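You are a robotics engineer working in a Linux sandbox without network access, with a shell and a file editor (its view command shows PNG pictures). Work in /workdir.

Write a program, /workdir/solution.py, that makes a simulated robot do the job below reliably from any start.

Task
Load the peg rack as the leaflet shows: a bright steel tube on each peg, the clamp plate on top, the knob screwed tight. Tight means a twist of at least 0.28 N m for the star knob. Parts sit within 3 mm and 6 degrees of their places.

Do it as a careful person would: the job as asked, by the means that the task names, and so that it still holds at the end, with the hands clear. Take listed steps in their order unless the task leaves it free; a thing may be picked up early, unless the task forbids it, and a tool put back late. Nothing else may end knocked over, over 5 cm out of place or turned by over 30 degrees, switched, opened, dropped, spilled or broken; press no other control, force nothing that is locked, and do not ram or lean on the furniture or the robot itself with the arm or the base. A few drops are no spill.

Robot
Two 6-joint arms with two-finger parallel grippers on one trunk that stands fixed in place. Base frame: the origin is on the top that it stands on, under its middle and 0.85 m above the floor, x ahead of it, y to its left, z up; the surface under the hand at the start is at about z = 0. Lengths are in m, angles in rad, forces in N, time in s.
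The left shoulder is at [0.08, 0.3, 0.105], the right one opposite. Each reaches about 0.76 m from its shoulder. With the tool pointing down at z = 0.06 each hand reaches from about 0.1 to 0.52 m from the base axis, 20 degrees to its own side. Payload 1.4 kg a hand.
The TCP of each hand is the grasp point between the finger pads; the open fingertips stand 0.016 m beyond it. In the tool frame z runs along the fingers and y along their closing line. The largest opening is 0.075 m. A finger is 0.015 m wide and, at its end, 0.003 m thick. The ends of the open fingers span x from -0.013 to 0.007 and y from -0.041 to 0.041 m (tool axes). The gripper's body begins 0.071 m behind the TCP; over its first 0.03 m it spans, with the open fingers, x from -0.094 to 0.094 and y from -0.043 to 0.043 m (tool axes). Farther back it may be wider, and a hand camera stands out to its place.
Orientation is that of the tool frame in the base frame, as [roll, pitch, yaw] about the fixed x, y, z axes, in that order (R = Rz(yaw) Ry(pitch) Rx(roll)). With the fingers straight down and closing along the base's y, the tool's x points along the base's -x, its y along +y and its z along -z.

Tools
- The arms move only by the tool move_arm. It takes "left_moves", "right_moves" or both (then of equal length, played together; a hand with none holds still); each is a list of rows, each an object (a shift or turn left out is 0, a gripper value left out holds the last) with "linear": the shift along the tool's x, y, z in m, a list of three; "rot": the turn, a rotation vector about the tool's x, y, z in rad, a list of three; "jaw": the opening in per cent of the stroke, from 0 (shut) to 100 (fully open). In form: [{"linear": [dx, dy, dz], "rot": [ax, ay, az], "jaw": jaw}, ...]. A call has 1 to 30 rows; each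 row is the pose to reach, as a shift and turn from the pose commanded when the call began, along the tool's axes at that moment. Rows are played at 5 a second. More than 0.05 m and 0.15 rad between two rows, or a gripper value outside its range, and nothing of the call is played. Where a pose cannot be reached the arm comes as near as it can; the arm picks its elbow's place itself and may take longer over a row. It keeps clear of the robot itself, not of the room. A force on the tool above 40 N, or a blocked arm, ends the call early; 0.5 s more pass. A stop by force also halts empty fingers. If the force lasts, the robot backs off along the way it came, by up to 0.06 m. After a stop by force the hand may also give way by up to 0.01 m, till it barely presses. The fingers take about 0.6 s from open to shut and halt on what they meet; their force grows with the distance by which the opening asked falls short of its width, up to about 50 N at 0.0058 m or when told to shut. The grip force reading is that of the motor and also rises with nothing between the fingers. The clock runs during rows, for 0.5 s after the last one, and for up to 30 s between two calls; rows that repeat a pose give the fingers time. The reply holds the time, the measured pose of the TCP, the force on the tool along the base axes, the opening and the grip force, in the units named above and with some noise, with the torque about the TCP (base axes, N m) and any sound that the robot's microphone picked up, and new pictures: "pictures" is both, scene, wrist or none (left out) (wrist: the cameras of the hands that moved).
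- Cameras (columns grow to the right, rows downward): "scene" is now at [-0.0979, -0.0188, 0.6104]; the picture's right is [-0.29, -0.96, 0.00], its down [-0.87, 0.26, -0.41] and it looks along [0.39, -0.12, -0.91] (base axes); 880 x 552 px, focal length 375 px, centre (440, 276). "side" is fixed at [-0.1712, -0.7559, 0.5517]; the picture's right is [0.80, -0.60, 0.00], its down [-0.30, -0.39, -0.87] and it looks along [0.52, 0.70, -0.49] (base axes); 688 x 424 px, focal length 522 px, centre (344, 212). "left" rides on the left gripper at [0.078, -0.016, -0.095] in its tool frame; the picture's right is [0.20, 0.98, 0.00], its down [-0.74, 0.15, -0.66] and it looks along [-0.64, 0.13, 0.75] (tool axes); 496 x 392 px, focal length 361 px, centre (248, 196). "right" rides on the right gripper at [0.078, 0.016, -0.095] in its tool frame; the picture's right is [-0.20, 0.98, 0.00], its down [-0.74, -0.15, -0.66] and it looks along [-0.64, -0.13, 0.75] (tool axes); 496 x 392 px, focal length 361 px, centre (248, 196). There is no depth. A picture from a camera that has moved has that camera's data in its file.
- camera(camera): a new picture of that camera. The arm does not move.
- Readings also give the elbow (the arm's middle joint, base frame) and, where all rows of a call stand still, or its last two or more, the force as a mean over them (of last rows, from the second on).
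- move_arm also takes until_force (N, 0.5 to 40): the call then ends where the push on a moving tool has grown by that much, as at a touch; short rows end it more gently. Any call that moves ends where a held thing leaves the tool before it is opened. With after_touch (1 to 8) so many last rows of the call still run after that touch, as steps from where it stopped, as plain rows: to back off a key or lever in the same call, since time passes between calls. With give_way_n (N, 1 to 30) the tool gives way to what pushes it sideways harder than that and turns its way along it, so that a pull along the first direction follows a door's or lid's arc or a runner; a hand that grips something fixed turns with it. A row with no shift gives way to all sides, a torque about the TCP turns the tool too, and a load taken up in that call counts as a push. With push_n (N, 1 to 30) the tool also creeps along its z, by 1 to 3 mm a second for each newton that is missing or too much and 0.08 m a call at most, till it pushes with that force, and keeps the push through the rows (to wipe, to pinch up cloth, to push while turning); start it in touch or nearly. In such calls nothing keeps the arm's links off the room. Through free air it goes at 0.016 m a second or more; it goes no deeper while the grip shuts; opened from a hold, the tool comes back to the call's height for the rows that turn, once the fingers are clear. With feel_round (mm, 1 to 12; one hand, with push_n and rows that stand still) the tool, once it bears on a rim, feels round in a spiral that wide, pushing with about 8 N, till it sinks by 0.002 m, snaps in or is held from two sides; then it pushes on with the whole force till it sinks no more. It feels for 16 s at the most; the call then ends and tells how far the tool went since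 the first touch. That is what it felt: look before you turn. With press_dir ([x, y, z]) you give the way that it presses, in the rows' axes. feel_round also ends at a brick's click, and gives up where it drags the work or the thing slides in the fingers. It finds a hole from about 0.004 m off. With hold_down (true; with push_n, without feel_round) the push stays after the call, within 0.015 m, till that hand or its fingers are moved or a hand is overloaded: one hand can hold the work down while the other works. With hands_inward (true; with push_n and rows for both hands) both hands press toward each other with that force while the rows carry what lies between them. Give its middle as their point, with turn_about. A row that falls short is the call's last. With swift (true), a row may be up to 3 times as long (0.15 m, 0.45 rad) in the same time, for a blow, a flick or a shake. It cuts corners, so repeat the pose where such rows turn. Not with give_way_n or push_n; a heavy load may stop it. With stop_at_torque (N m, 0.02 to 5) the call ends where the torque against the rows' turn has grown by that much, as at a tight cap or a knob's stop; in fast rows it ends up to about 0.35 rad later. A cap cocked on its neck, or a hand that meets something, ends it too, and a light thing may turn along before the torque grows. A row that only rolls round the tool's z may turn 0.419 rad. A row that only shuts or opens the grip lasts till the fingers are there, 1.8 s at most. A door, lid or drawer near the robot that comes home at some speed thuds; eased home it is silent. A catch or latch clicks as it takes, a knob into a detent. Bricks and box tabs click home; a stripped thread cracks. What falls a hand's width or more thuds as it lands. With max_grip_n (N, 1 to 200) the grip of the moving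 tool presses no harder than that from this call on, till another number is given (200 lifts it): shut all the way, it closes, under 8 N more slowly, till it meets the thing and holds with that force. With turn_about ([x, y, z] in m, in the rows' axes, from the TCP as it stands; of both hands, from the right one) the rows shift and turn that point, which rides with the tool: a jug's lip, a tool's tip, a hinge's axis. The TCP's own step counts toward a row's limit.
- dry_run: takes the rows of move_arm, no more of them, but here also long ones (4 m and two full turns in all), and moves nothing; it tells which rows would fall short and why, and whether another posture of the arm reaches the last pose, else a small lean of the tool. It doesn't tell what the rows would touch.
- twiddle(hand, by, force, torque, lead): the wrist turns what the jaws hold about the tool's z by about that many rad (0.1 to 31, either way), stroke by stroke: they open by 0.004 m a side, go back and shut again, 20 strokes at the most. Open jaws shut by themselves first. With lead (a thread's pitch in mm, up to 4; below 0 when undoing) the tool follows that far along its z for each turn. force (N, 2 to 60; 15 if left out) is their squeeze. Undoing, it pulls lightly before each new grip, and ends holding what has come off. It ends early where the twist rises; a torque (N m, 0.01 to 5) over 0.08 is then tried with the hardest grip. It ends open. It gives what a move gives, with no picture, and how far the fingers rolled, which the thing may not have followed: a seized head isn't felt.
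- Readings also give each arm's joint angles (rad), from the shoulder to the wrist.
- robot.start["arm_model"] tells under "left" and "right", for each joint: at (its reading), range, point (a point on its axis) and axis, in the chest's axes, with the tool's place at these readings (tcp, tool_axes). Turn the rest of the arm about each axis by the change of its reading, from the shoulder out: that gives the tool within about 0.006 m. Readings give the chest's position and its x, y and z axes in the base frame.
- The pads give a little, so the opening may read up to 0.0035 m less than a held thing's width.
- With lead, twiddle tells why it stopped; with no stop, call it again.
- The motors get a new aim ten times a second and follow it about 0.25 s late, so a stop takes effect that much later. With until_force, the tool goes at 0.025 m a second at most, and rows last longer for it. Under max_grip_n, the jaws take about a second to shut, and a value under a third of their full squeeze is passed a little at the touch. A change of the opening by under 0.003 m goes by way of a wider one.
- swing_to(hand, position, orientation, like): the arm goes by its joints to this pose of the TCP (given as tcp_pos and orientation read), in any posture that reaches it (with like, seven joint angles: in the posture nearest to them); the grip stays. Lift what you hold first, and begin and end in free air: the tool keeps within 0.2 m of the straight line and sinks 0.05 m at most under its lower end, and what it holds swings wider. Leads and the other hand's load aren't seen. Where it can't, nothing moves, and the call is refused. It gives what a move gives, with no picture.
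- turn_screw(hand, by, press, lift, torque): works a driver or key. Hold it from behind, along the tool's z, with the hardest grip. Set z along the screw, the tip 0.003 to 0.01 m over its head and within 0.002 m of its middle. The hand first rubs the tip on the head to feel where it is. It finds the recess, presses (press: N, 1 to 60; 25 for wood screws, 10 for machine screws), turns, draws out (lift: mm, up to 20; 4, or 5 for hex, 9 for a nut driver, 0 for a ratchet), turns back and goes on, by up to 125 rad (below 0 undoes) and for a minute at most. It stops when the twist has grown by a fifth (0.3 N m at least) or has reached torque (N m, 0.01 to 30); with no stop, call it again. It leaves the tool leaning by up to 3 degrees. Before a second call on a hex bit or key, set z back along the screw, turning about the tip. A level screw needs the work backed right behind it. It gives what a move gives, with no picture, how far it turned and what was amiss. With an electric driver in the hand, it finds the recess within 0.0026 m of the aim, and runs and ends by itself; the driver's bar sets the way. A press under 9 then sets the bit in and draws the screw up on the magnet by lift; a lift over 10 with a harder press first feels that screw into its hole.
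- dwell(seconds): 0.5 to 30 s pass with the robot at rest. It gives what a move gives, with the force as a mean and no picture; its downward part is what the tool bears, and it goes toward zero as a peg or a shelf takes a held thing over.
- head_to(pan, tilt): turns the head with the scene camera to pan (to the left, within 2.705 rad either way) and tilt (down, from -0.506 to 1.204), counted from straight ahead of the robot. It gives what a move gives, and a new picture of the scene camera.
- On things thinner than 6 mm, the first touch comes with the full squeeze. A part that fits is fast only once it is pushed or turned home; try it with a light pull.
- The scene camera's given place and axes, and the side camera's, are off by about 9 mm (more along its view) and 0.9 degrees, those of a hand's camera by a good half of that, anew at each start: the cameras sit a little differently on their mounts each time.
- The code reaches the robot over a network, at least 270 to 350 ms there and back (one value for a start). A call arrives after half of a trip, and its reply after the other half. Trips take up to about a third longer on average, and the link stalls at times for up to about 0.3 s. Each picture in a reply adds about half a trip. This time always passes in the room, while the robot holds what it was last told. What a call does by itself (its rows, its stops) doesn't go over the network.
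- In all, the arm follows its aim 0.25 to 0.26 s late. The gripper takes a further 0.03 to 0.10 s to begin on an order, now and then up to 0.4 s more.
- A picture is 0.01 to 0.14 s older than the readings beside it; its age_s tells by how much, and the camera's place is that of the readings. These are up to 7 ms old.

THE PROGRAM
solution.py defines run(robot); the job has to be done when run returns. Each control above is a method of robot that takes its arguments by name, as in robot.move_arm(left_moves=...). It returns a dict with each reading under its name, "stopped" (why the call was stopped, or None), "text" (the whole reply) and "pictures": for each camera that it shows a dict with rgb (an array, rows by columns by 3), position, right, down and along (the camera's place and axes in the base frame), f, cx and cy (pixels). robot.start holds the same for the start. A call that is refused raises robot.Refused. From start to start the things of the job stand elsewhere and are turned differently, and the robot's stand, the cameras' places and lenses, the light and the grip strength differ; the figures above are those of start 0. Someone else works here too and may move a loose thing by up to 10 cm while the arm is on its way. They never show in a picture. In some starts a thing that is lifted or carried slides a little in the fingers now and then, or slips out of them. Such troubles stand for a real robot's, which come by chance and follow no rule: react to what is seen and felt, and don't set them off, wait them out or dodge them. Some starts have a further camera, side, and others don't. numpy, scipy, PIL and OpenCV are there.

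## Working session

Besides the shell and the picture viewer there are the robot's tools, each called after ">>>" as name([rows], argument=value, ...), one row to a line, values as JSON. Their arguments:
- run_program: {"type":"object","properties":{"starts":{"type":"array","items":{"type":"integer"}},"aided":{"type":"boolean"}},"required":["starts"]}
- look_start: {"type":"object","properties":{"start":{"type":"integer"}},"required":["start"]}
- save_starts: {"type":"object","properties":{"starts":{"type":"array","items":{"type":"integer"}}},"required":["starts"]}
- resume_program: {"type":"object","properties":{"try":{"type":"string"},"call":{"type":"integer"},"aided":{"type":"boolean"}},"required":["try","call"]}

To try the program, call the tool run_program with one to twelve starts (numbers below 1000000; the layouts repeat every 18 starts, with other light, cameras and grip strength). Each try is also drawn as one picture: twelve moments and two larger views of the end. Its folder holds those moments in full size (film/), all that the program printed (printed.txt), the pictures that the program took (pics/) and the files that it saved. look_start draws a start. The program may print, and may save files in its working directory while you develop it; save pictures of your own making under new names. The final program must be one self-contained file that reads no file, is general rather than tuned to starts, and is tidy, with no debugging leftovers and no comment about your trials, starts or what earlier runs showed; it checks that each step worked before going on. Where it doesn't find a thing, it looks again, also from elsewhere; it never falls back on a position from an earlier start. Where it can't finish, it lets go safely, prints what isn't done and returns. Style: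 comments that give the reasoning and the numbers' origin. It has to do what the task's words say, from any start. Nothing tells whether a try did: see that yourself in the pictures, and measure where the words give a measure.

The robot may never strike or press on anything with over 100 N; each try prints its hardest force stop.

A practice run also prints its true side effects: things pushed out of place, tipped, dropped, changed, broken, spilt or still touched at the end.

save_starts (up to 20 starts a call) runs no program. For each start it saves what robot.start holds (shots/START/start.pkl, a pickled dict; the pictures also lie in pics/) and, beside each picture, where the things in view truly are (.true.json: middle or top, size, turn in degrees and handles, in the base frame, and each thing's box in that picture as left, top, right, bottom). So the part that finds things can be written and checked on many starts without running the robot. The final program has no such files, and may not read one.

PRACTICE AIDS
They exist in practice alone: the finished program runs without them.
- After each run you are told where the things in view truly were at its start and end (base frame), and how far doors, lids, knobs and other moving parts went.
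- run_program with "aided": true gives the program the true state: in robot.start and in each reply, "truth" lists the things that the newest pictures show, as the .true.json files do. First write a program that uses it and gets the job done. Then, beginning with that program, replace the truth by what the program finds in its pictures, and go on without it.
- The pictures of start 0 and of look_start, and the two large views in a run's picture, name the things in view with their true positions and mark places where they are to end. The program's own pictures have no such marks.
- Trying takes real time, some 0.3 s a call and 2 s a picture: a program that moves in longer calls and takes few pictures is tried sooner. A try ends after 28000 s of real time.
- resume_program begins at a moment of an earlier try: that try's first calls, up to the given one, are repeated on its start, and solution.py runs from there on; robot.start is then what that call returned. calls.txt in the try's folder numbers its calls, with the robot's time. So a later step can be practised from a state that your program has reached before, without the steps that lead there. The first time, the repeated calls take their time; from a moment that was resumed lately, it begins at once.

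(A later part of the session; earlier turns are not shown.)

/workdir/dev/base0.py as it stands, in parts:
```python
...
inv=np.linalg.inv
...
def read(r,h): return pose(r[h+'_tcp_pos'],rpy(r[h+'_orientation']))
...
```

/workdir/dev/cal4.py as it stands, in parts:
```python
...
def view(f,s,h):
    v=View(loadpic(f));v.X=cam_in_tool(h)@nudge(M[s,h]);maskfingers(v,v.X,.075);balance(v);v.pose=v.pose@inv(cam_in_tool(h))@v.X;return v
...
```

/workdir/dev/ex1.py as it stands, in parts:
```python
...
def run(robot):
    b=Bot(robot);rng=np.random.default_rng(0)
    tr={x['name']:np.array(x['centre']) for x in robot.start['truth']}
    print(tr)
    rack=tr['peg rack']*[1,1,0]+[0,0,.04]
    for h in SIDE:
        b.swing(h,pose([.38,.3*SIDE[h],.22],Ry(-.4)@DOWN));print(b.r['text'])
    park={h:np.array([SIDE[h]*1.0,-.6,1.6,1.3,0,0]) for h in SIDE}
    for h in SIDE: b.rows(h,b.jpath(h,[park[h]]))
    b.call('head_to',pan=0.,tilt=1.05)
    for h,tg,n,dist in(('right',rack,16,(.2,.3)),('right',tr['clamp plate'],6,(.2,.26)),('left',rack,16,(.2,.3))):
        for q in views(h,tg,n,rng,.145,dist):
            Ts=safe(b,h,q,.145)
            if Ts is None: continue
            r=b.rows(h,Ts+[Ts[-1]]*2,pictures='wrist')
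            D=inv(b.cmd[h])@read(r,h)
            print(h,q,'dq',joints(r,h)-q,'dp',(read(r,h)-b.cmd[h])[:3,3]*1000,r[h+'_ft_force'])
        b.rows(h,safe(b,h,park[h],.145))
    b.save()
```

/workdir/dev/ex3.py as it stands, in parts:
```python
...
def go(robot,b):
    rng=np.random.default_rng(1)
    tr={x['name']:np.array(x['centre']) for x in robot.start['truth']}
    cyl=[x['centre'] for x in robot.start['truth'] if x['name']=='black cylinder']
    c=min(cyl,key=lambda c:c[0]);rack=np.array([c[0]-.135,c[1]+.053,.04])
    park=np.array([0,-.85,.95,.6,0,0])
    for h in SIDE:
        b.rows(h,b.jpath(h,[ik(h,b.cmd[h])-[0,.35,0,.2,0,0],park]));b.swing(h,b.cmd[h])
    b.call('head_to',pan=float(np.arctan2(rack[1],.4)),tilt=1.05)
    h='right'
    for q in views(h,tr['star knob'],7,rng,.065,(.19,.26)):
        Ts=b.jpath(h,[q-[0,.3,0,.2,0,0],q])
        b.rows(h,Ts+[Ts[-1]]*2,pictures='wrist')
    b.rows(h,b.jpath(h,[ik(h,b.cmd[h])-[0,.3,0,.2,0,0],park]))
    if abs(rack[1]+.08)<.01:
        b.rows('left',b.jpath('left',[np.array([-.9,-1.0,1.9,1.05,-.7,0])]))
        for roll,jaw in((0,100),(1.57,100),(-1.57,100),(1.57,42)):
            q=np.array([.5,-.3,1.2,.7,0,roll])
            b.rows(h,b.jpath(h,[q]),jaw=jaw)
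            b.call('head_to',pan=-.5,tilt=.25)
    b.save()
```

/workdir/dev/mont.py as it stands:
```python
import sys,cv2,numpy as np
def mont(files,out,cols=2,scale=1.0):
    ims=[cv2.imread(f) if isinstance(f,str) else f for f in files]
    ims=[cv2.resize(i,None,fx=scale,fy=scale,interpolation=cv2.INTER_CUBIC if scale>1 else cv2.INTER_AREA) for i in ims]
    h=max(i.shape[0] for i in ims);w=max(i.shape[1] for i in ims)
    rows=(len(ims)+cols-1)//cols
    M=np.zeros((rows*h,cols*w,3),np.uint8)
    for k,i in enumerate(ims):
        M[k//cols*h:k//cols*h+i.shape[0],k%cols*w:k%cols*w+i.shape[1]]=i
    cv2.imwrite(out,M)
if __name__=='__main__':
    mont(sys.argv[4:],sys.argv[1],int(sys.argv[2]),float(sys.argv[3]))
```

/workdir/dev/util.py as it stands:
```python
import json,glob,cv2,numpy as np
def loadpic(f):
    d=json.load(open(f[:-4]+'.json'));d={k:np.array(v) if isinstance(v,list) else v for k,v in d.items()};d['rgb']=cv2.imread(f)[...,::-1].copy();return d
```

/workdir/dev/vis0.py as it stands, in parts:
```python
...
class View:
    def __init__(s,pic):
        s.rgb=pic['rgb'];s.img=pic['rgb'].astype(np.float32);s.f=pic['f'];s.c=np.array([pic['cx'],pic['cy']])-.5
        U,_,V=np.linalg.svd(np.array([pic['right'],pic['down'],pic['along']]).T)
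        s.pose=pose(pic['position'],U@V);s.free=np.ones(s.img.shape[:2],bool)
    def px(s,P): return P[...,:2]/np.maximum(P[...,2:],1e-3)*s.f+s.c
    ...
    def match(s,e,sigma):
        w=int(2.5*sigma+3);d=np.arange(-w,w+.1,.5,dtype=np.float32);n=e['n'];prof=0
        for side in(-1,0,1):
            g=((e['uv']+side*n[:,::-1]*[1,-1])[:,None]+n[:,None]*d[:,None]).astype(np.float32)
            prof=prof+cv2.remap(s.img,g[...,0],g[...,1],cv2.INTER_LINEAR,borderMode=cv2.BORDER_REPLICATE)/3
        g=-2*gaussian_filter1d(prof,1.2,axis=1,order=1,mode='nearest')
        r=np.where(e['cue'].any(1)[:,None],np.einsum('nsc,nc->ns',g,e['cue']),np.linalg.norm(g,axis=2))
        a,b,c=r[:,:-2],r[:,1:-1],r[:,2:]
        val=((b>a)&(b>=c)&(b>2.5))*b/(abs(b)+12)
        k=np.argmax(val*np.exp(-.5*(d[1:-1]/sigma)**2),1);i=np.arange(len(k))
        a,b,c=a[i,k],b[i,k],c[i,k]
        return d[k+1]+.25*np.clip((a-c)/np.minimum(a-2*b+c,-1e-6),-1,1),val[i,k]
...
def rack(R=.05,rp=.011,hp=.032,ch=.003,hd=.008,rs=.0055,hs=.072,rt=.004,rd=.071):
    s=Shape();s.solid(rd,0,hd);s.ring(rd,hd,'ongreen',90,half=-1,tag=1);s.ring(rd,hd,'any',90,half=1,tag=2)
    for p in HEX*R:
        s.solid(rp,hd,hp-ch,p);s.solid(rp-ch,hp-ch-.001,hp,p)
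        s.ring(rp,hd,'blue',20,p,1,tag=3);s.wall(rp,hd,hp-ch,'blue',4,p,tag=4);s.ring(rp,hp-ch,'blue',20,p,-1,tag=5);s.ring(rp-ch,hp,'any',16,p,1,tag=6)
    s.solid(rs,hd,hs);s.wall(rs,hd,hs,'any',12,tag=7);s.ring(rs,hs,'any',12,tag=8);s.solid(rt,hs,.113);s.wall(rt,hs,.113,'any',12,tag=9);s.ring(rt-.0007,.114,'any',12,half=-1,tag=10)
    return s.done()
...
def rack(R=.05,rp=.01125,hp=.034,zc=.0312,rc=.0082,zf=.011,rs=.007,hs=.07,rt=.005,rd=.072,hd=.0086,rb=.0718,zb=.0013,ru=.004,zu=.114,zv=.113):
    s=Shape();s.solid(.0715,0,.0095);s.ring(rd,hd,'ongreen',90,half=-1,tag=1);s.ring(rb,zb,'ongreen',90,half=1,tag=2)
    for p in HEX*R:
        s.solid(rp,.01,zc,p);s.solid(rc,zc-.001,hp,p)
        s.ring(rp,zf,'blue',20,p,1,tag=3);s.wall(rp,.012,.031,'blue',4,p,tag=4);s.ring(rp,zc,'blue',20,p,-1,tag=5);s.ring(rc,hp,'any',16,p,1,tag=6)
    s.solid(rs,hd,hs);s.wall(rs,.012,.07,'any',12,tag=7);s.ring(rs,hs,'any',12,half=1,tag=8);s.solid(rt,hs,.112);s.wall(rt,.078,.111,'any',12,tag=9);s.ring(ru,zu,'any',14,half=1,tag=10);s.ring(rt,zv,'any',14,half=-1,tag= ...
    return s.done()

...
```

View /workdir/v/a.png

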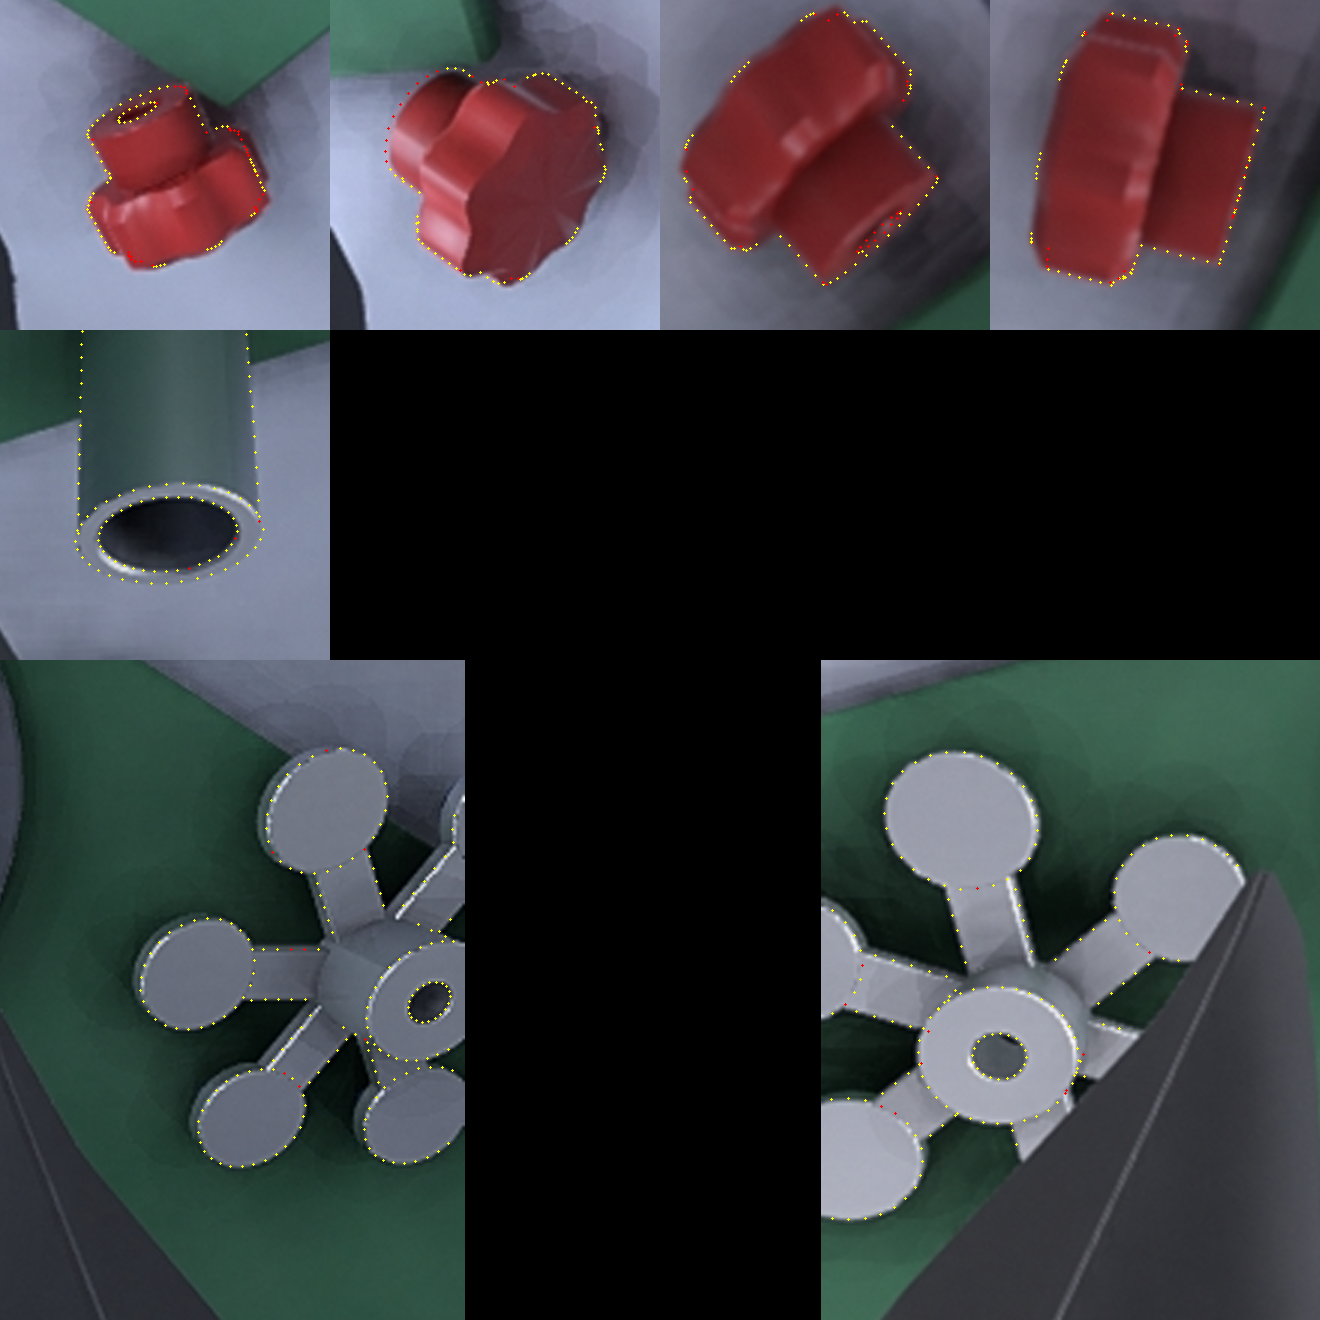

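```bash
mkdir -p /workdir/src && cd /workdir/src && cat > a_geom.py <<'E'
"""Load the peg rack: a bright tube on each peg, the clamp plate on top, the star knob tight.

The head camera finds the things. The hand cameras then measure each part just before it is
gripped, and measure part and rack in one picture just before they are joined. Every view of the
rack also calibrates the arm, whose readings are some millimetres and degrees off. Each round
begins with a new look at the bench, so a part that was moved, missed or dropped is simply taken
again from where it then lies.

Lengths are in metres and angles in radians. A pose is a 4 x 4 matrix in the base frame.
"""
import cv2
import numpy as np
from numpy.linalg import inv, norm
from scipy.ndimage import distance_transform_edt, gaussian_filter1d, map_coordinates
from scipy.spatial.transform import Rotation

MM = 0.001
X, Y, Z = range(3)


class Setback(Exception):
    """A step did not work; the round is given up and the bench is looked at anew."""


# ---------------------------------------------------------------------------------- geometry

def shift(x=0.0, y=0.0, z=0.0):
    """A translation, or a stack of them."""
    T = np.tile(np.eye(4), np.broadcast(x, y, z).shape + (1, 1))
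    T[..., X, 3], T[..., Y, 3], T[..., Z, 3] = x, y, z
    return T


def turn(axis, angle):
    """A rotation about a coordinate axis, or a stack of them."""
    T = np.tile(np.eye(4), np.shape(angle) + (1, 1))
    i, j = (axis + 1) % 3, (axis + 2) % 3
    T[..., i, i] = T[..., j, j] = np.cos(angle)
    T[..., j, i], T[..., i, j] = np.sin(angle), -np.sin(angle)
    return T


def pose(position, rotation):
    T = shift(*position)
    T[:3, :3] = rotation
    return T


def nudge(x):
    """The pose given by a shift and a rotation vector."""
    return pose(x[:3], Rotation.from_rotvec(x[3:6]).as_matrix())


def change(A, B):
    """Shift and rotation vector that lead from pose A to pose B, in the axes of A."""
    D = inv(A) @ B
    return np.r_[D[:3, 3], Rotation.from_matrix(D[:3, :3]).as_rotvec()]


def apply(T, points):
    return points @ np.swapaxes(T[..., :3, :3], -1, -2) + T[..., None, :3, 3]


def around(count):
    """Unit vectors evenly spread round a circle."""
    angles = np.arange(count) * 2 * np.pi / count
    return np.c_[np.cos(angles), np.sin(angles)]


DOWN = turn(Y, np.pi)


E
cat > b_shapes.py <<'E'
# ------------------------------------------------------------------------ shapes of the things

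# What sets the inner side of an edge off from the outer one, as weights of red, green and blue.
ANY, BRIGHT, DARK, BLUE, RED, GREEN, ON_GREEN = range(7)
CUES = np.array([(0, 0, 0), (.5, .5, .5), (-.5, -.5, -.5), (-1, 0, 1), (1, -.5, -.5),
                 (-1, 2, -1), (1, -2, 1)], np.float32)
NEAR, FAR = 1, -1   # an edge that counts only where it faces the camera, or faces away from it


class Shape:
    """The edges that a thing shows in a picture. It is built in mm, with its axis along z."""

    def __init__(self, middle=0.0, outline_only=False):
        self.middle, self.outline_only = middle, outline_only
        self.solids = np.zeros((0, 5))   # cylinders that hide edges: x, y, radius, from z, to z
        self.walls = np.zeros((0, 6))    # points on cylinder flanks: x, y, z, radius, side, cue
        self.marks = np.zeros((0, 11))   # fixed edge points: place, tangent, outward, facing, cue

    def solid(self, radius, low, high, at=(0, 0)):
        row = np.array([*at, radius, low - self.middle, high - self.middle]) * MM
        self.solids = np.vstack([self.solids, row])

    def wall(self, radius, low, high, cue, count, at=(0, 0)):
        for z in np.linspace(low, high, 2 * count + 1)[1::2] - self.middle:
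            rows = [[*np.array([*at, z, radius]) * MM, side, cue] for side in (-1, 1)]
            self.walls = np.vstack([self.walls, rows])

    def mark(self, place, z, outward, cue, facing=0):
        row = [*np.array([*place, z - self.middle]) * MM, -outward[1], outward[0], 0,
               *outward, 0, facing, cue]
        self.marks = np.vstack([self.marks, row])

    def ring(self, radius, z, cue, count, at=(0, 0), facing=0):
        for outward in around(count):
            self.mark(at + radius * outward, z, outward, cue, facing)

    def edges(self, eye):
        """Edge points, tangents, outward directions and cues as seen from the point eye."""
        marks, walls = self.marks, self.walls
        away = eye[:2] - walls[:, :2]
        ratio = walls[:, 3] / (norm(away, axis=1) + 1e-9)
        angle = np.arctan2(away[:, 1], away[:, 0]) + walls[:, 4] * np.arccos(np.minimum(ratio, 1))
        flank = np.c_[np.cos(angle), np.sin(angle), 0 * angle]
        points = np.r_[marks[:, :3], walls[:, :3] + walls[:, 3:4] * flank]
        tangents = np.r_[marks[:, 3:6], np.tile([0, 0, 1.0], (len(walls), 1))]
        outward = np.r_[marks[:, 6:9], flank]
        facing = np.sum((eye - marks[:, :3]) * marks[:, 6:9], 1)
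        shown = np.r_[marks[:, 9] * facing >= 0, ratio < 0.77]
        return points, tangents, outward, np.r_[marks[:, 10], walls[:, 5]].astype(int), shown

    def hides(self, eye, points, slack=0.3 * MM):
        """Whether the line of sight from eye to each point runs through one of the solids."""
        solids, ray = self.solids, (points - eye)[:, None]
        start = eye[:2] - solids[:, :2]
        a = ray[..., X] ** 2 + ray[..., Y] ** 2 + 1e-12
        b = ray[..., X] * start[:, X] + ray[..., Y] * start[:, Y]
        square = b * b - a * ((start ** 2).sum(1) - (solids[:, 2] - slack) ** 2)
        root, rise = np.sqrt(np.maximum(square, 0)), ray[..., Z] + 1e-12
        low, high = (solids[:, 3] + slack - eye[Z]) / rise, (solids[:, 4] - slack - eye[Z]) / rise
        enter = np.maximum(np.maximum((-b - root) / a, np.minimum(low, high)), 0)
        leave = np.minimum(np.minimum((-b + root) / a, np.maximum(low, high)), 1)
        return ((square > 0) & (enter < leave)).any(1)


# The sizes below are those of the kit, measured by fitting these shapes to close pictures.
BOARD_HALF, BOARD_TOP = np.array([0.31, 0.08]), 0.012
PEGS = 50 * around(6)                                   # mm; the plate's pads lie on the same circle
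DISC_TOP, PEG_TOP, STUD_TOP = 0.010, 0.034, 0.114       # above the rack's foot


def board_shape():
    shape = Shape()
    for k, outward in enumerate(around(4)):
        along = np.array([-outward[1], outward[0]])
        for t in np.linspace(-0.9, 0.9, 50 if k % 2 else 16):
            place = (outward + t * along) * BOARD_HALF / MM
            shape.mark(place, 0, outward, GREEN, FAR)
            shape.mark(place, -BOARD_TOP / MM, outward, GREEN, NEAR)
    return shape


def rack_shape():
    shape = Shape()
    shape.solid(71.5, 0, 9.5)
    shape.ring(72, 8.6, ON_GREEN, 90, facing=FAR)
    shape.ring(71.8, 1.3, ON_GREEN, 90, facing=NEAR)
    for peg in PEGS:
        shape.solid(11.25, 10, 31.2, peg)
        shape.solid(8.2, 30, 34, peg)
        shape.ring(11.25, 11, BLUE, 20, peg, NEAR)
        shape.wall(11.25, 12, 31, BLUE, 4, peg)
        shape.ring(11.25, 31.2, BLUE, 20, peg, FAR)
        shape.ring(8.2, 34, ANY, 16, peg, NEAR)
    shape.solid(7, 9, 70)
    shape.wall(7, 12, 70, ANY, 12)
    shape.ring(7, 70, ANY, 12, facing=NEAR)
    shape.solid(5, 70, 112)
    shape.wall(5, 78, 111, ANY, 12)
    shape.ring(4, 114, ANY, 14, facing=NEAR)
    shape.ring(5, 113, ANY, 14, facing=FAR)
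    return shape


def tube_shape():
    shape = Shape(middle=30)
    shape.solid(15.5, 0, 60)
    shape.wall(15.5, 0, 60, ANY, 16)
    for z in (0, 60):
        shape.ring(15.5, z, ANY, 32)
        shape.ring(11.8, z, DARK, 32)
    return shape


def plate_shape():
    shape = Shape(middle=19)
    shape.solid(16, 10, 38)
    shape.wall(16, 17, 38, ANY, 4)
    shape.ring(16, 38, ANY, 36)
    shape.ring(5.4, 38, DARK, 20)
    for pad, along in zip(PEGS, around(6)):
        shape.solid(15.5, 10, 16, pad)
        shape.ring(15.5, 16, ANY, 28, pad)
        for reach in (21, 31):
            shape.solid(7, 10, 15.7, reach * along)
        for reach in np.linspace(18, 33, 5):
            for side in (-1, 1):
                outward = side * np.array([-along[1], along[0]])
                shape.mark(reach * along + 7.1 * outward, 15.7, outward, BRIGHT)
    return shape


def knob_shape():
    # Red on red shows no edge, so only the outline counts, and the dark mouth of the thread.
    shape = Shape(middle=16, outline_only=True)
    shape.solid(13.8, 0, 18)
    shape.wall(13.8, 1, 15, RED, 6)
    shape.ring(13.8, 0, RED, 30)
    shape.ring(5.2, 0, DARK, 12)
    shape.solid(18.5, 18.3, 30.5)
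    for k, lobe in enumerate(16.1 * around(7)):
        shape.solid(7, 18.3, 30.5, lobe)
        shape.wall(7, 19, 30, RED, 5, lobe)
        for angle in k * 2 * np.pi / 7 + np.linspace(-0.7, 0.7, 5):
            outward = np.array([np.cos(angle), np.sin(angle)])
            for z in (18.3, 30.5):
                shape.mark(lobe + 7 * outward, z, outward, RED)
    return shape


def resting(height, lean=0.0, headings=(0,), spins=(0,)):
    """Poses in which a part can rest: its middle so high over the ground, its axis so leaning."""
    return [shift(z=height) @ turn(Z, heading) @ turn(Y, lean) @ turn(Z, spin)
            for heading in headings for spin in spins]


class Kind:
    """One kind of thing: how it looks, the room that it takes, how it rests and is gripped."""

    def __init__(self, name, shape, bulk, height=0.0, width=0.0, rests=()):
        self.name, self.shape, self.height, self.width, self.rests = name, shape, height, width, rests
        self.bulk = np.array(bulk) * MM - [0, 0, 0, height / 2, height / 2]


COMPASS = np.arange(24) * np.pi / 12
BOARD = board_shape()
RACK = Kind("peg rack", rack_shape(),
            [(0, 0, 72, 0, 10), (0, 0, 6, 0, 114)] + [(*peg, 11.3, 0, 34) for peg in PEGS])
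TUBE = Kind("tube", tube_shape(), [(0, 0, 15.5, 0, 60)], 0.060, 0.031,
            resting(0.030) + resting(0.0155, np.pi / 2, COMPASS[:12]))
PLATE = Kind("clamp plate", plate_shape(), [(0, 0, 16, 0, 38), (0, 0, 65.5, 0, 16)], 0.038, 0.032,
             resting(0.019, spins=np.arange(8) * np.pi / 24))
# The knob stands on its stem or its head, leans on both, or lies on two of its lobes.
KNOB = Kind("star knob", knob_shape(), [(0, 0, 14, 0, 16), (0, 0, 23, 16, 32)], 0.032, 0.044,
            resting(0.016, spins=np.arange(4) * np.pi / 14)
            + resting(0.019, 1.12, COMPASS, [np.pi / 7])
            + resting(0.021, np.pi / 2, COMPASS, [np.pi / 7])
            + resting(0.016, np.pi, spins=np.arange(4) * np.pi / 14))


class Thing:
    def __init__(self, kind, T):
        self.kind, self.T = kind, T

    @property
    def place(self):
        return self.T[:3, 3]


E
cat > c_view.py <<'E'
# ---------------------------------------------------------------------------------- pictures

TABLE_LEVEL = 160.0   # pictures are scaled so that the bare table is a neutral grey of this level


class Edges:
    """The points of some shapes' edges that a picture should show."""

    def __init__(self, rows):
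        self.points, self.pixels, self.normals, self.cues, self.body = map(np.concatenate, zip(*rows))


class View:
    """A picture, with the pose of its camera."""

    def __init__(self, picture):
        image = picture["rgb"].astype(np.float32)
        sample = image[::4, ::4].reshape(-1, 3)
        low, high = sample.min(1), sample.max(1)
        greenish = sample[:, 1] > 1.03 * np.maximum(sample[:, 0], sample[:, 2])
        table = sample[(high < 245) & (low > 70) & (low > 0.62 * high) & ~greenish]
        self.image = image * np.float32(TABLE_LEVEL / np.median(table, 0) if len(table) > 50 else 1)
        self.focal = picture["f"]
        self.centre = np.array([picture["cx"], picture["cy"]]) - 0.5   # array indices are pixel middles
        U, _, V = np.linalg.svd(np.array([picture["right"], picture["down"], picture["along"]]).T)
        self.pose = pose(picture["position"], U @ V)
        self.free = np.ones(image.shape[:2], bool)
        self.fields = {}

    def pixels(self, points):
        """Where points, given in the camera's frame, lie in the picture."""
        return points[..., :2] / np.maximum(points[..., 2:], 1e-3) * self.focal + self.centre

    def project(self, points):
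        return self.pixels(apply(inv(self.pose), points))

    def ground(self, pixels, z):
        """Where the rays through pixels meet the level z."""
        flat = (pixels - self.centre) / self.focal
        rays = flat @ self.pose[:3, :2].T + self.pose[:3, Z]
        return self.pose[:3, 3] + rays * (z - self.pose[Z, 3]) / np.minimum(rays[..., 2:], -1e-3)

    def lookup(self, array, pixels):
        rows, columns = self.free.shape
        return array[np.clip(pixels[..., 1] + 0.5, 0, rows - 1).astype(int),
                     np.clip(pixels[..., 0] + 0.5, 0, columns - 1).astype(int)]

    def shows(self, pixels):
        inside = (pixels > 2) & (pixels < np.array(self.free.shape[::-1]) - 3)
        return inside[..., 0] & inside[..., 1] & self.lookup(self.free, pixels)

    def cover(self, hulls, grow):
        """A mask of the convex hulls of sets of pixels, grown by so many pixels."""
        mask = np.zeros(self.free.shape, np.uint8)
        for hull in hulls:
            cv2.fillConvexPoly(mask, cv2.convexHull(np.clip(hull, -5000, 5000).round().astype(np.int32)), 1)
        return cv2.dilate(mask, np.ones((2 * grow + 1,) * 2, np.uint8)) > 0

    def silhouette(self, thing, grow):
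        circle = around(12)
        hulls = [np.concatenate([np.c_[(x, y) + radius * circle, [z] * 12] for z in (low, high)])
                 for x, y, radius, low, high in thing.kind.bulk]
        return self.cover([self.project(apply(thing.T, hull)) for hull in hulls], grow)

    def edges(self, shapes, poses, clip=True):
        """The edges in sight of shapes at these poses in the camera's frame."""
        rows, back = [], [inv(T) for T in poses]
        for k, (shape, T) in enumerate(zip(shapes, poses)):
            eye = back[k][:3, 3]
            points, tangents, outward, cues, shown = shape.edges(eye)
            across = np.cross(points - eye, tangents)
            across *= np.sign(np.sum(across * outward, 1, keepdims=True))
            across /= norm(across, axis=1, keepdims=True) + 1e-12
            if shape.outline_only:
                shown &= (cues == DARK) | ~shape.hides(eye, 2 * (points + 0.4 * MM * across) - eye)
            seen = apply(T, points)
            pixels = self.pixels(seen)
            if clip:
                shown &= self.shows(pixels)
            for other, B in zip(shapes, back):
                shown[shown] = ~other.hides(B[:3, 3], apply(B, seen[shown]))
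            normals = (across @ T[:3, :3].T)[:, :2]
            normals /= norm(normals, axis=1, keepdims=True) + 1e-12
            rows.append([a[shown] for a in (points, pixels, normals, cues, np.full(len(cues), k))])
        return Edges(rows)

    def field(self, cue, blur):
        """Each pixel's edge direction as a complex number, short where the edge is faint."""
        if (cue, blur) not in self.fields:
            smooth = cv2.GaussianBlur(self.image, (0, 0), blur)
            slope = np.gradient(smooth, axis=1) + 1j * np.gradient(smooth, axis=0)
            faint = 3.0 / blur   # grey levels a pixel, well over the cameras' grain
            if cue == ANY:       # squaring drops the sign
                value = (slope ** 2).mean(2) / ((abs(slope) ** 2).mean(2) + faint ** 2)
            else:
                slope = slope @ CUES[cue]
                value = -slope / np.hypot(abs(slope), 2 * faint)
            self.fields[cue, blur] = value.astype(np.complex64)
        return self.fields[cue, blur]

    def agreement(self, edges, blur, shifts=np.zeros((1, 2))):
        """How well the picture bears the edges out at each shift: 1 at best, about 0 by chance."""
        total = np.zeros(len(shifts))
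        for cue in np.unique(edges.cues):
            mine = edges.cues == cue
            pixels = edges.pixels[mine] + shifts[:, None]
            wanted = (edges.normals[mine] @ [1, -1j]) ** (2 if cue == ANY else 1)
            total += ((self.lookup(self.field(cue, blur), pixels) * self.shows(pixels)) @ wanted).real
        return total / max(len(edges.cues), 1)

    def slide(self, edges, reach, blur):
        """The shift within reach pixels at which the edges agree best, and that agreement."""
        steps = np.arange(-np.ceil(reach / blur / 1.5), reach / blur / 1.5 + 1) * blur * 1.5
        shifts = np.stack(np.meshgrid(steps, steps), -1).reshape(-1, 2)
        scores = self.agreement(edges, blur, shifts)
        return shifts[scores.argmax()], scores.max()

    def match(self, edges, reach):
        """How far along its normal each edge point's best edge lies, and a weight for that."""
        half = int(2.5 * reach + 3)
        steps, normals = np.arange(-half, half + 0.1, 0.5), edges.normals
        profile = 0
        for side in (-1, 0, 1):
            start = edges.pixels + side * normals[:, ::-1] * [1, -1]
            grid = (start[:, None] + normals[:, None] * steps[:, None]).astype(np.float32)
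            profile = profile + cv2.remap(self.image, grid, None, cv2.INTER_LINEAR,
                                          borderMode=cv2.BORDER_REPLICATE) / 3
        slope = -2 * gaussian_filter1d(profile, 1.2, axis=1, order=1, mode="nearest")
        strength = np.where((edges.cues == ANY)[:, None], norm(slope, axis=2),
                            np.einsum("nsc,nc->ns", slope, CUES[edges.cues]))
        a, b, c = strength[:, :-2], strength[:, 1:-1], strength[:, 2:]
        weight = ((b > a) & (b >= c) & (b > 2.5)) * b / (abs(b) + 12)
        best = np.argmax(weight * np.exp(-0.5 * (steps[1:-1] / reach) ** 2), 1)
        a, b, c, weight = (array[np.arange(len(best)), best] for array in (a, b, c, weight))
        peak = np.clip((a - c) / np.minimum(a - 2 * b + c, -1e-6), -1, 1)
        return steps[best + 1] + 0.25 * peak, weight

    def fit(self, shapes, poses, prior, start=None, reaches=(4, 3, 2, 1.5, 1, 1)):
        """Robust least squares for the x with which shapes at poses(x) lie on the picture's edges.

        prior is the covariance of x about zero. Returns x, its covariance, and for each shape
        how many edge points were borne out to a pixel and what share of those in sight that is.
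        """
        stiff = inv(prior)
        x = np.zeros(len(prior)) if start is None else np.array(start, float)
        for reach in reaches:
            edges = self.edges(shapes, poses(x))
            if len(edges.cues) < 8:
                return x, prior, np.zeros(len(shapes)), np.zeros(len(shapes))

            def along(x):
                T = np.array(poses(x))[edges.body]
                return np.sum(self.pixels(apply(T, edges.points[:, None])[:, 0]) * edges.normals, 1)

            offset, weight = self.match(edges, reach)
            J = (np.array([along(x + step) for step in 1e-5 * np.eye(len(x))]) - along(x)).T / 1e-5
            step = np.zeros(len(x))
            for scale in reach * np.array([1, 0.7, 0.5, 0.5]):
                JW = J.T * weight / (1 + ((offset - J @ step) / scale) ** 2) ** 2
                step = np.linalg.solve(JW @ J + stiff, JW @ offset - stiff @ x)
            x = x + step
        good = (weight > 0.2) & (abs(offset - J @ step) < 1)
        count = np.bincount(edges.body, good, len(shapes))
        share = count / np.maximum(np.bincount(edges.body, None, len(shapes)), 1)
        return x, inv(JW @ J + stiff), count, share


def spread(*sigmas):
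    """The covariance of independent errors of these sizes."""
    return np.diag(np.hstack(sigmas) ** 2.0)


E
echo ok
```

```text
ok
```

>>> save_starts(starts=[18,19,20,21,22,23,24,25,26,27,28,29,30,31,32,33,34,35])

```text
shots/18: start.pkl, pics/000_scene.true.json, pics/000_right.true.json, pics/000_left.true.json, pics/000_side.true.json
shots/19: start.pkl, pics/000_scene.true.json, pics/000_right.true.json, pics/000_left.true.json, pics/000_side.true.json
shots/20: start.pkl, pics/000_scene.true.json, pics/000_right.true.json, pics/000_left.true.json, pics/000_side.true.json
shots/21: start.pkl, pics/000_scene.true.json, pics/000_right.true.json, pics/000_left.true.json, pics/000_side.true.json
shots/22: start.pkl, pics/000_scene.true.json, pics/000_right.true.json, pics/000_left.true.json, pics/000_side.true.json
shots/23: start.pkl, pics/000_scene.true.json, pics/000_right.true.json, pics/000_left.true.json, pics/000_side.true.json
shots/24: start.pkl, pics/000_scene.true.json, pics/000_right.true.json, pics/000_left.true.json, pics/000_side.true.json
shots/25: start.pkl, pics/000_scene.true.json, pics/000_right.true.json, pics/000_left.true.json, pics/000_side.true.json
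shots/26: start.pkl, pics/000_scene.true.json, pics/000_right.true.json, pics/000_left.true.json, pics/000_side.true.json
shots/27: start.pkl, pics/000_scene.true.json, pics/000_right.true.json, pics/000_left.true.json, pics/000_side.true.json
shots/28: start.pkl, pics/000_scene.true.json, pics/000_right.true.json, pics/000_left.true.json, pics/000_side.true.json
shots/29: start.pkl, pics/000_scene.true.json, pics/000_right.true.json, pics/000_left.true.json, pics/000_side.true.json
shots/30: start.pkl, pics/000_scene.true.json, pics/000_right.true.json, pics/000_left.true.json, pics/000_side.true.json
shots/31: start.pkl, pics/000_scene.true.json, pics/000_right.true.json, pics/000_left.true.json, pics/000_side.true.json
shots/32: start.pkl, pics/000_scene.true.json, pics/000_right.true.json, pics/000_left.true.json, pics/000_side.true.json
shots/33: start.pkl, pics/000_scene.true.json, pics/000_right.true.json, pics/000_left.true.json, pics/000_side.true.json
shots/34: start.pkl, pics/000_scene.true.json, pics/000_right.true.json, pics/000_left.true.json, pics/000_side.true.json
shots/35: start.pkl, pics/000_scene.true.json, pics/000_right.true.json, pics/000_left.true.json, pics/000_side.true.json
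```

```bash
cd /workdir/src && cat > d_bench.py <<'E'
# --------------------------------------------------------------------------------- the bench

class Bench:
    """What is known of the things on the bench, and how they are found in pictures."""

    def __init__(self):
        self.board = self.rack = None
        self.loose, self.mounted = [], []
        self.clutter = np.full(CELLS.shape[:2], np.inf)
        self.distance = None

    def level(self, place):
        """The height of the ground at places: that of the kit's board, or the table's."""
        local = (np.asarray(place)[..., :2] - self.board[:2, 3]) @ self.board[:2, :2]
        return np.where((abs(local) < BOARD_HALF).all(-1), BOARD_TOP, 0.0)

    def find_kit(self, view):
        """Finds the board and the rack on it. Returns how the camera truly sits, or None."""
        red, green, blue = np.moveaxis(cv2.blur(view.image, (3, 3)), 2, 0)
        rows, columns = np.nonzero((green > 1.25 * red) & (green > 1.15 * blue) & (green > 35))
        board = view.ground(np.c_[columns, rows], BOARD_TOP)[:, :2]
        board = board[within_reach(board)]
        if len(board) < 3000:
            return None
        board = board[norm(board - np.median(board, 0), axis=1) < 0.45]
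        axis = np.linalg.eigh(np.cov(board.T))[1][:, 1]
        heading = turn(Z, np.arctan2(axis[1], axis[0]))
        rows, columns = np.nonzero((blue > 1.6 * red) & (blue > 1.2 * green) & (blue > 70))
        pegs = view.ground(np.c_[columns, rows], BOARD_TOP + PEG_TOP - 0.008)[:, :2]
        pegs = pegs[(abs((pegs - board.mean(0)) @ heading[:2, :2]) < [0.2, 0.08]).all(1)]
        if len(pegs) < 100:
            return None
        kit = shift(*np.median(pegs, 0), BOARD_TOP) @ heading
        middle = view.project(kit[None, :3, 3])
        slid, _ = view.slide(view.edges([RACK.shape], [inv(view.pose) @ kit]), 40, 1)
        kit[:3, 3] = view.ground(middle + slid, BOARD_TOP)

        def flat(x):
            return shift(*x[:2]) @ turn(Z, x[2])

        def poses(x):
            board = inv(view.pose @ nudge(x[:6])) @ kit @ flat(x[6:9])
            return [board, board @ flat(x[9:])]

        # The camera is off by 9 mm and 0.9 degrees; the rack sits square in the board's middle.
        prior = spread([0.007, 0.007, 0.012], [0.012] * 3, [0.03, 0.03, 0.1], [0.002, 0.002, 0.02])
        x, _, _, share = view.fit([BOARD, RACK.shape], poses, prior, reaches=(10, 7, 5, 3, 2, 1.5, 1, 1))
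        if share.min() < 0.4:
            return None
        self.board = kit @ flat(x[6:9])
        self.rack = Thing(RACK, self.board @ flat(x[9:]))
        return nudge(x[:6])

    def refine(self, view, thing, others=(), slack=0.001, reaches=(3, 2, 1.5, 1, 1)):
        """Fits a resting thing to the picture. Returns its new pose and the share borne out."""
        kind, (x, y, z), back = thing.kind, thing.place, inv(view.pose)
        standing = abs(thing.T[Z, Z]) > 0.95
        # A standing tube or knob is plumb. The plate may lie askew over the edge of the board,
        # and so may whatever has fallen over.
        lean = 0.01 if standing and kind is not PLATE else 0.1
        prior = spread([0.01, 0.01, slack if lean < 0.1 else slack + 0.003], [lean, lean, 0.3], 0.5)

        def moved(v):
            return shift(x, y, z) @ nudge(v) @ shift(-x, -y, -z) @ thing.T @ turn(Z, v[6])

        shapes = [kind.shape] + [screen(other) for other in others]
        v, _, _, share = view.fit(shapes, lambda v: [back @ moved(v)] + [back @ other.T for other in others],
                                  prior, reaches=reaches)
        return moved(v), share[0]

    def spot(self, view, kind, seeds, reach, blur):
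        """Tries the kind's resting poses round seed pixels. Returns (agreement, thing), best first."""
        back, found = inv(view.pose), []

        def set_down(rest, pixel):
            level = self.level(view.ground(pixel, rest[Z, 3] + BOARD_TOP / 2))
            return shift(*view.ground(pixel, rest[Z, 3] + level)[:2], level) @ rest

        for seed in seeds:
            for rest in kind.rests:
                edges = view.edges([kind.shape], [back @ set_down(rest, seed)], clip=False)
                slid, score = view.slide(edges, reach, blur)
                found.append((score, Thing(kind, set_down(rest, seed + slid))))
        return sorted(found, key=lambda entry: -entry[0])


def screen(thing):
    """A shape that hides what the thing hides, with no edges of its own."""
    shape = Shape()
    shape.solids = thing.kind.shape.solids
    return shape


def within_reach(places):
    """Whether places lie before the robot, where one of its hands might get to them."""
    x, y = places[..., X], abs(places[..., Y])
    return (x > 0.02) & (np.hypot(x - 0.06, y - 0.3) < 0.66)


CELL = 0.008
CELLS = np.stack(np.meshgrid(np.arange(-0.1, 0.8, CELL), np.arange(-1, 1, CELL), indexing="ij"), -1)


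E
cat > ../dev/t1.py <<'E'
import sys,json,time,glob,pickle
sys.path.insert(0,'/workdir/dev')
from util import loadpic
from mont import mont
exec(''.join(open(f).read() for f in sorted(glob.glob('/workdir/src/[a-d]_*.py'))))
np.set_printoptions(precision=3,suppress=True,linewidth=170)
RK=[(.275,-.03),(.275,-.13),(.225,-.13),(.275,-.03),(.275,-.08),(.275,-.03),(.275,.17),(.225,.02),(.275,-.03),(.275,-.43),(.275,-.43),(.275,-.03),(.275,-.13),(.275,-.13),(.225,.07),(.275,-.08),(.275,-.03),(.275,-.03)]
def draw(v,items,k=2):
    im=cv2.resize(np.clip(v.image[...,::-1],0,255).astype(np.uint8),None,fx=k,fy=k,interpolation=cv2.INTER_CUBIC)
    for sh,T,c in items:
        for p in v.edges([sh],[inv(v.pose)@T]).pixels: cv2.circle(im,tuple(((p+.5)*k-.5).round().astype(int).tolist()),1 if k>2 else 0,c,-1)
    return im
if __name__=='__main__':
  for s in range(36):
    v=View(loadpic(f'/workdir/shots/{s}/pics/000_scene.png'));b=Bench();t=time.time();N=b.find_kit(v)
    if N is None: print(s,'no kit');continue
    print(s,((b.rack.place[:2]-RK[s%18])*1000).round(),round(np.degrees(np.arctan2(b.rack.T[1,0],b.rack.T[0,0]))%180-90,1),(change(b.board,b.rack.T)*1000).round(1)[[0,1,5]],(change(np.eye(4),N)*1000).round(),round(time.time()-t,2))
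E
cd ../dev && export OMP_NUM_THREADS=1 OPENBLAS_NUM_THREADS=1 && python3 t1.py
```

```text
0 [-8.  6.] 0.6 [0.3 2.4 0. ] [  1.  -2. -15.   3. -13.   6.] 0.73
1 [-13.   3.] 0.1 [0.1 2.4 2.1] [-0. -2. -8.  1.  6. -5.] 0.52
2 [-15.   5.] -0.7 [-0.5  1.9  1.3] [-0. -1. -7.  7. 11. -6.] 0.48
3 [ 3. -0.] -0.4 [-0.3  2.4 -1. ] [  0.  -2. -13.  -4.  -4.   3.] 0.54
4 [-3. -0.] 0.1 [ 0.1  2.4 -0.1] [  0.  -4. -19.   4.   1.  -0.] 0.51
5 [5. 3.] 0.1 [-0.2 -1.4  1.4] [ 0. -1. -8.  4. -2.  1.] 0.58
6 [-8.  2.] -0.1 [-0.5 -2.4  0.4] [-0. -0. -4. 10.  5. -2.] 0.6
7 [-15.  -8.] -0.6 [-0.3  0.  -8.3] [-0. -1. -4. -2.  1. -0.] 0.5
8 [-14. -12.] -0.7 [-0.1  2.2 -1.1] [ 0.  4. 13. -6. -0.  1.] 0.54
9 no kit
10 no kit
11 [14. -4.] -0.1 [ 1.   0.7 -8.8] [ -0.  -6. -34.  10. -14.   9.] 0.52
12 [-5.  1.] -0.2 [ 0.3 -0.3  6. ] [ 0. -0. -2. -0. -3.  2.] 0.53
13 [1. 7.] 0.1 [ 0.1  2.6 -0.1] [-0.  0.  2. -6.  6. -3.] 0.56
14 [-7.  4.] 0.2 [-0.   0.7 -7.8] [-0.  2.  7.  2.  0.  1.] 0.6
15 [-5. -1.] -0.1 [-0.2  2.9 -1.7] [-0. -0. -2. -4.  6. -3.] 0.57
16 [11. -8.] -0.7 [0.  2.3 0.6] [ 0.  0.  2. -4. -5.  4.] 0.51
17 [-2.  1.] 0.8 [-0.1  0.3 -8.2] [-0. -0. -2. -3. -2.  1.] 0.45
18 [-6.  5.] 0.7 [0.2 2.2 1. ] [-0.  3. 13. -9. -2.  2.] 0.43
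19 [-0.  3.] 0.5 [0.6 2.9 1. ] [-0. -0. -6.  3.  7. -3.] 0.51
20 [6. 2.] -0.0 [ 0.4  2.2 -0.2] [-0. -1. -7. -4.  5. -3.] 0.51
21 [-16.  -1.] -0.6 [-0.7  3.2  1.8] [-0.  1.  6. -1.  7. -3.] 0.57
22 [-1. -2.] -1.0 [ 0.6  2.4 -0. ] [ -0.  -0.   2. -12.   0.   0.] 0.53
23 [-3.  9.] 1.4 [-0.2 -1.4  0.8] [-0.  0.  1. -0.  1. -1.] 0.48
24 [-7. -3.] 0.5 [-0.6 -2.  -0.7] [  0.  -1. -10.  12.  -4.   2.] 0.56
25 [-12.   3.] -0.1 [-0.2  0.6 -8.5] [  0.  -3. -18.   4.   1.   0.] 0.49
26 [16.  5.] -0.2 [-0.   0.7 -6.7] [ -0.  -2. -10.  -3.   1.  -0.] 0.56
27 no kit
28 no kit
29 [ 1. -2.] 0.2 [-0.4  0.2 -7.8] [ -0.  -3. -14.   2.   2.  -1.] 0.62
30 [ 10. -10.] -0.4 [ 0.6 -0.6 -2. ] [ -0.   0.   2. -11.   7.  -6.] 0.53
31 [ 4. -4.] 0.8 [ 0.7  2.7 -0.1] [ 0. -1. -9.  3. -2.  2.] 0.55
32 [-11.   5.] 0.6 [  0.6   0.5 -11.6] [-0. -0. -2.  8. -4.  4.] 0.52
33 [4. 2.] -0.1 [ 0.7  2.5 -0.1] [  0.  -3. -13.   1.  -6.   4.] 0.64
34 [9. 7.] -0.6 [-0.2  2.3  0.1] [ 0. -0. -2. -1. -1.  1.] 0.63
35 [-5.  9.] 0.2 [-0.3  0.2 -7.2] [ 0. -0. -2.  1. -2.  2.] 0.51
```

```bash
cd /workdir/dev && export OMP_NUM_THREADS=1 OPENBLAS_NUM_THREADS=1 && rm -f ../v/a.png && python3 - <<'E'
from t1 import *
ims=[]
for f in ('shots/1/pics/000_scene.png','runs/005_start7/pics/007_scene.png'):
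    v=View(loadpic('/workdir/'+f));b=Bench();N=b.find_kit(v);v.pose=v.pose@N
    im=draw(v,[(BOARD,b.board,(0,255,255)),(RACK.shape,b.rack.T,(0,0,255))],3);x,y=(v.project(b.rack.place[None])[0]*3).astype(int)
    ims.append(im[y-220:y+240,x-700:x+700])
mont(ims,'../v/a.png',1)
E
```

```text
(no output)
```

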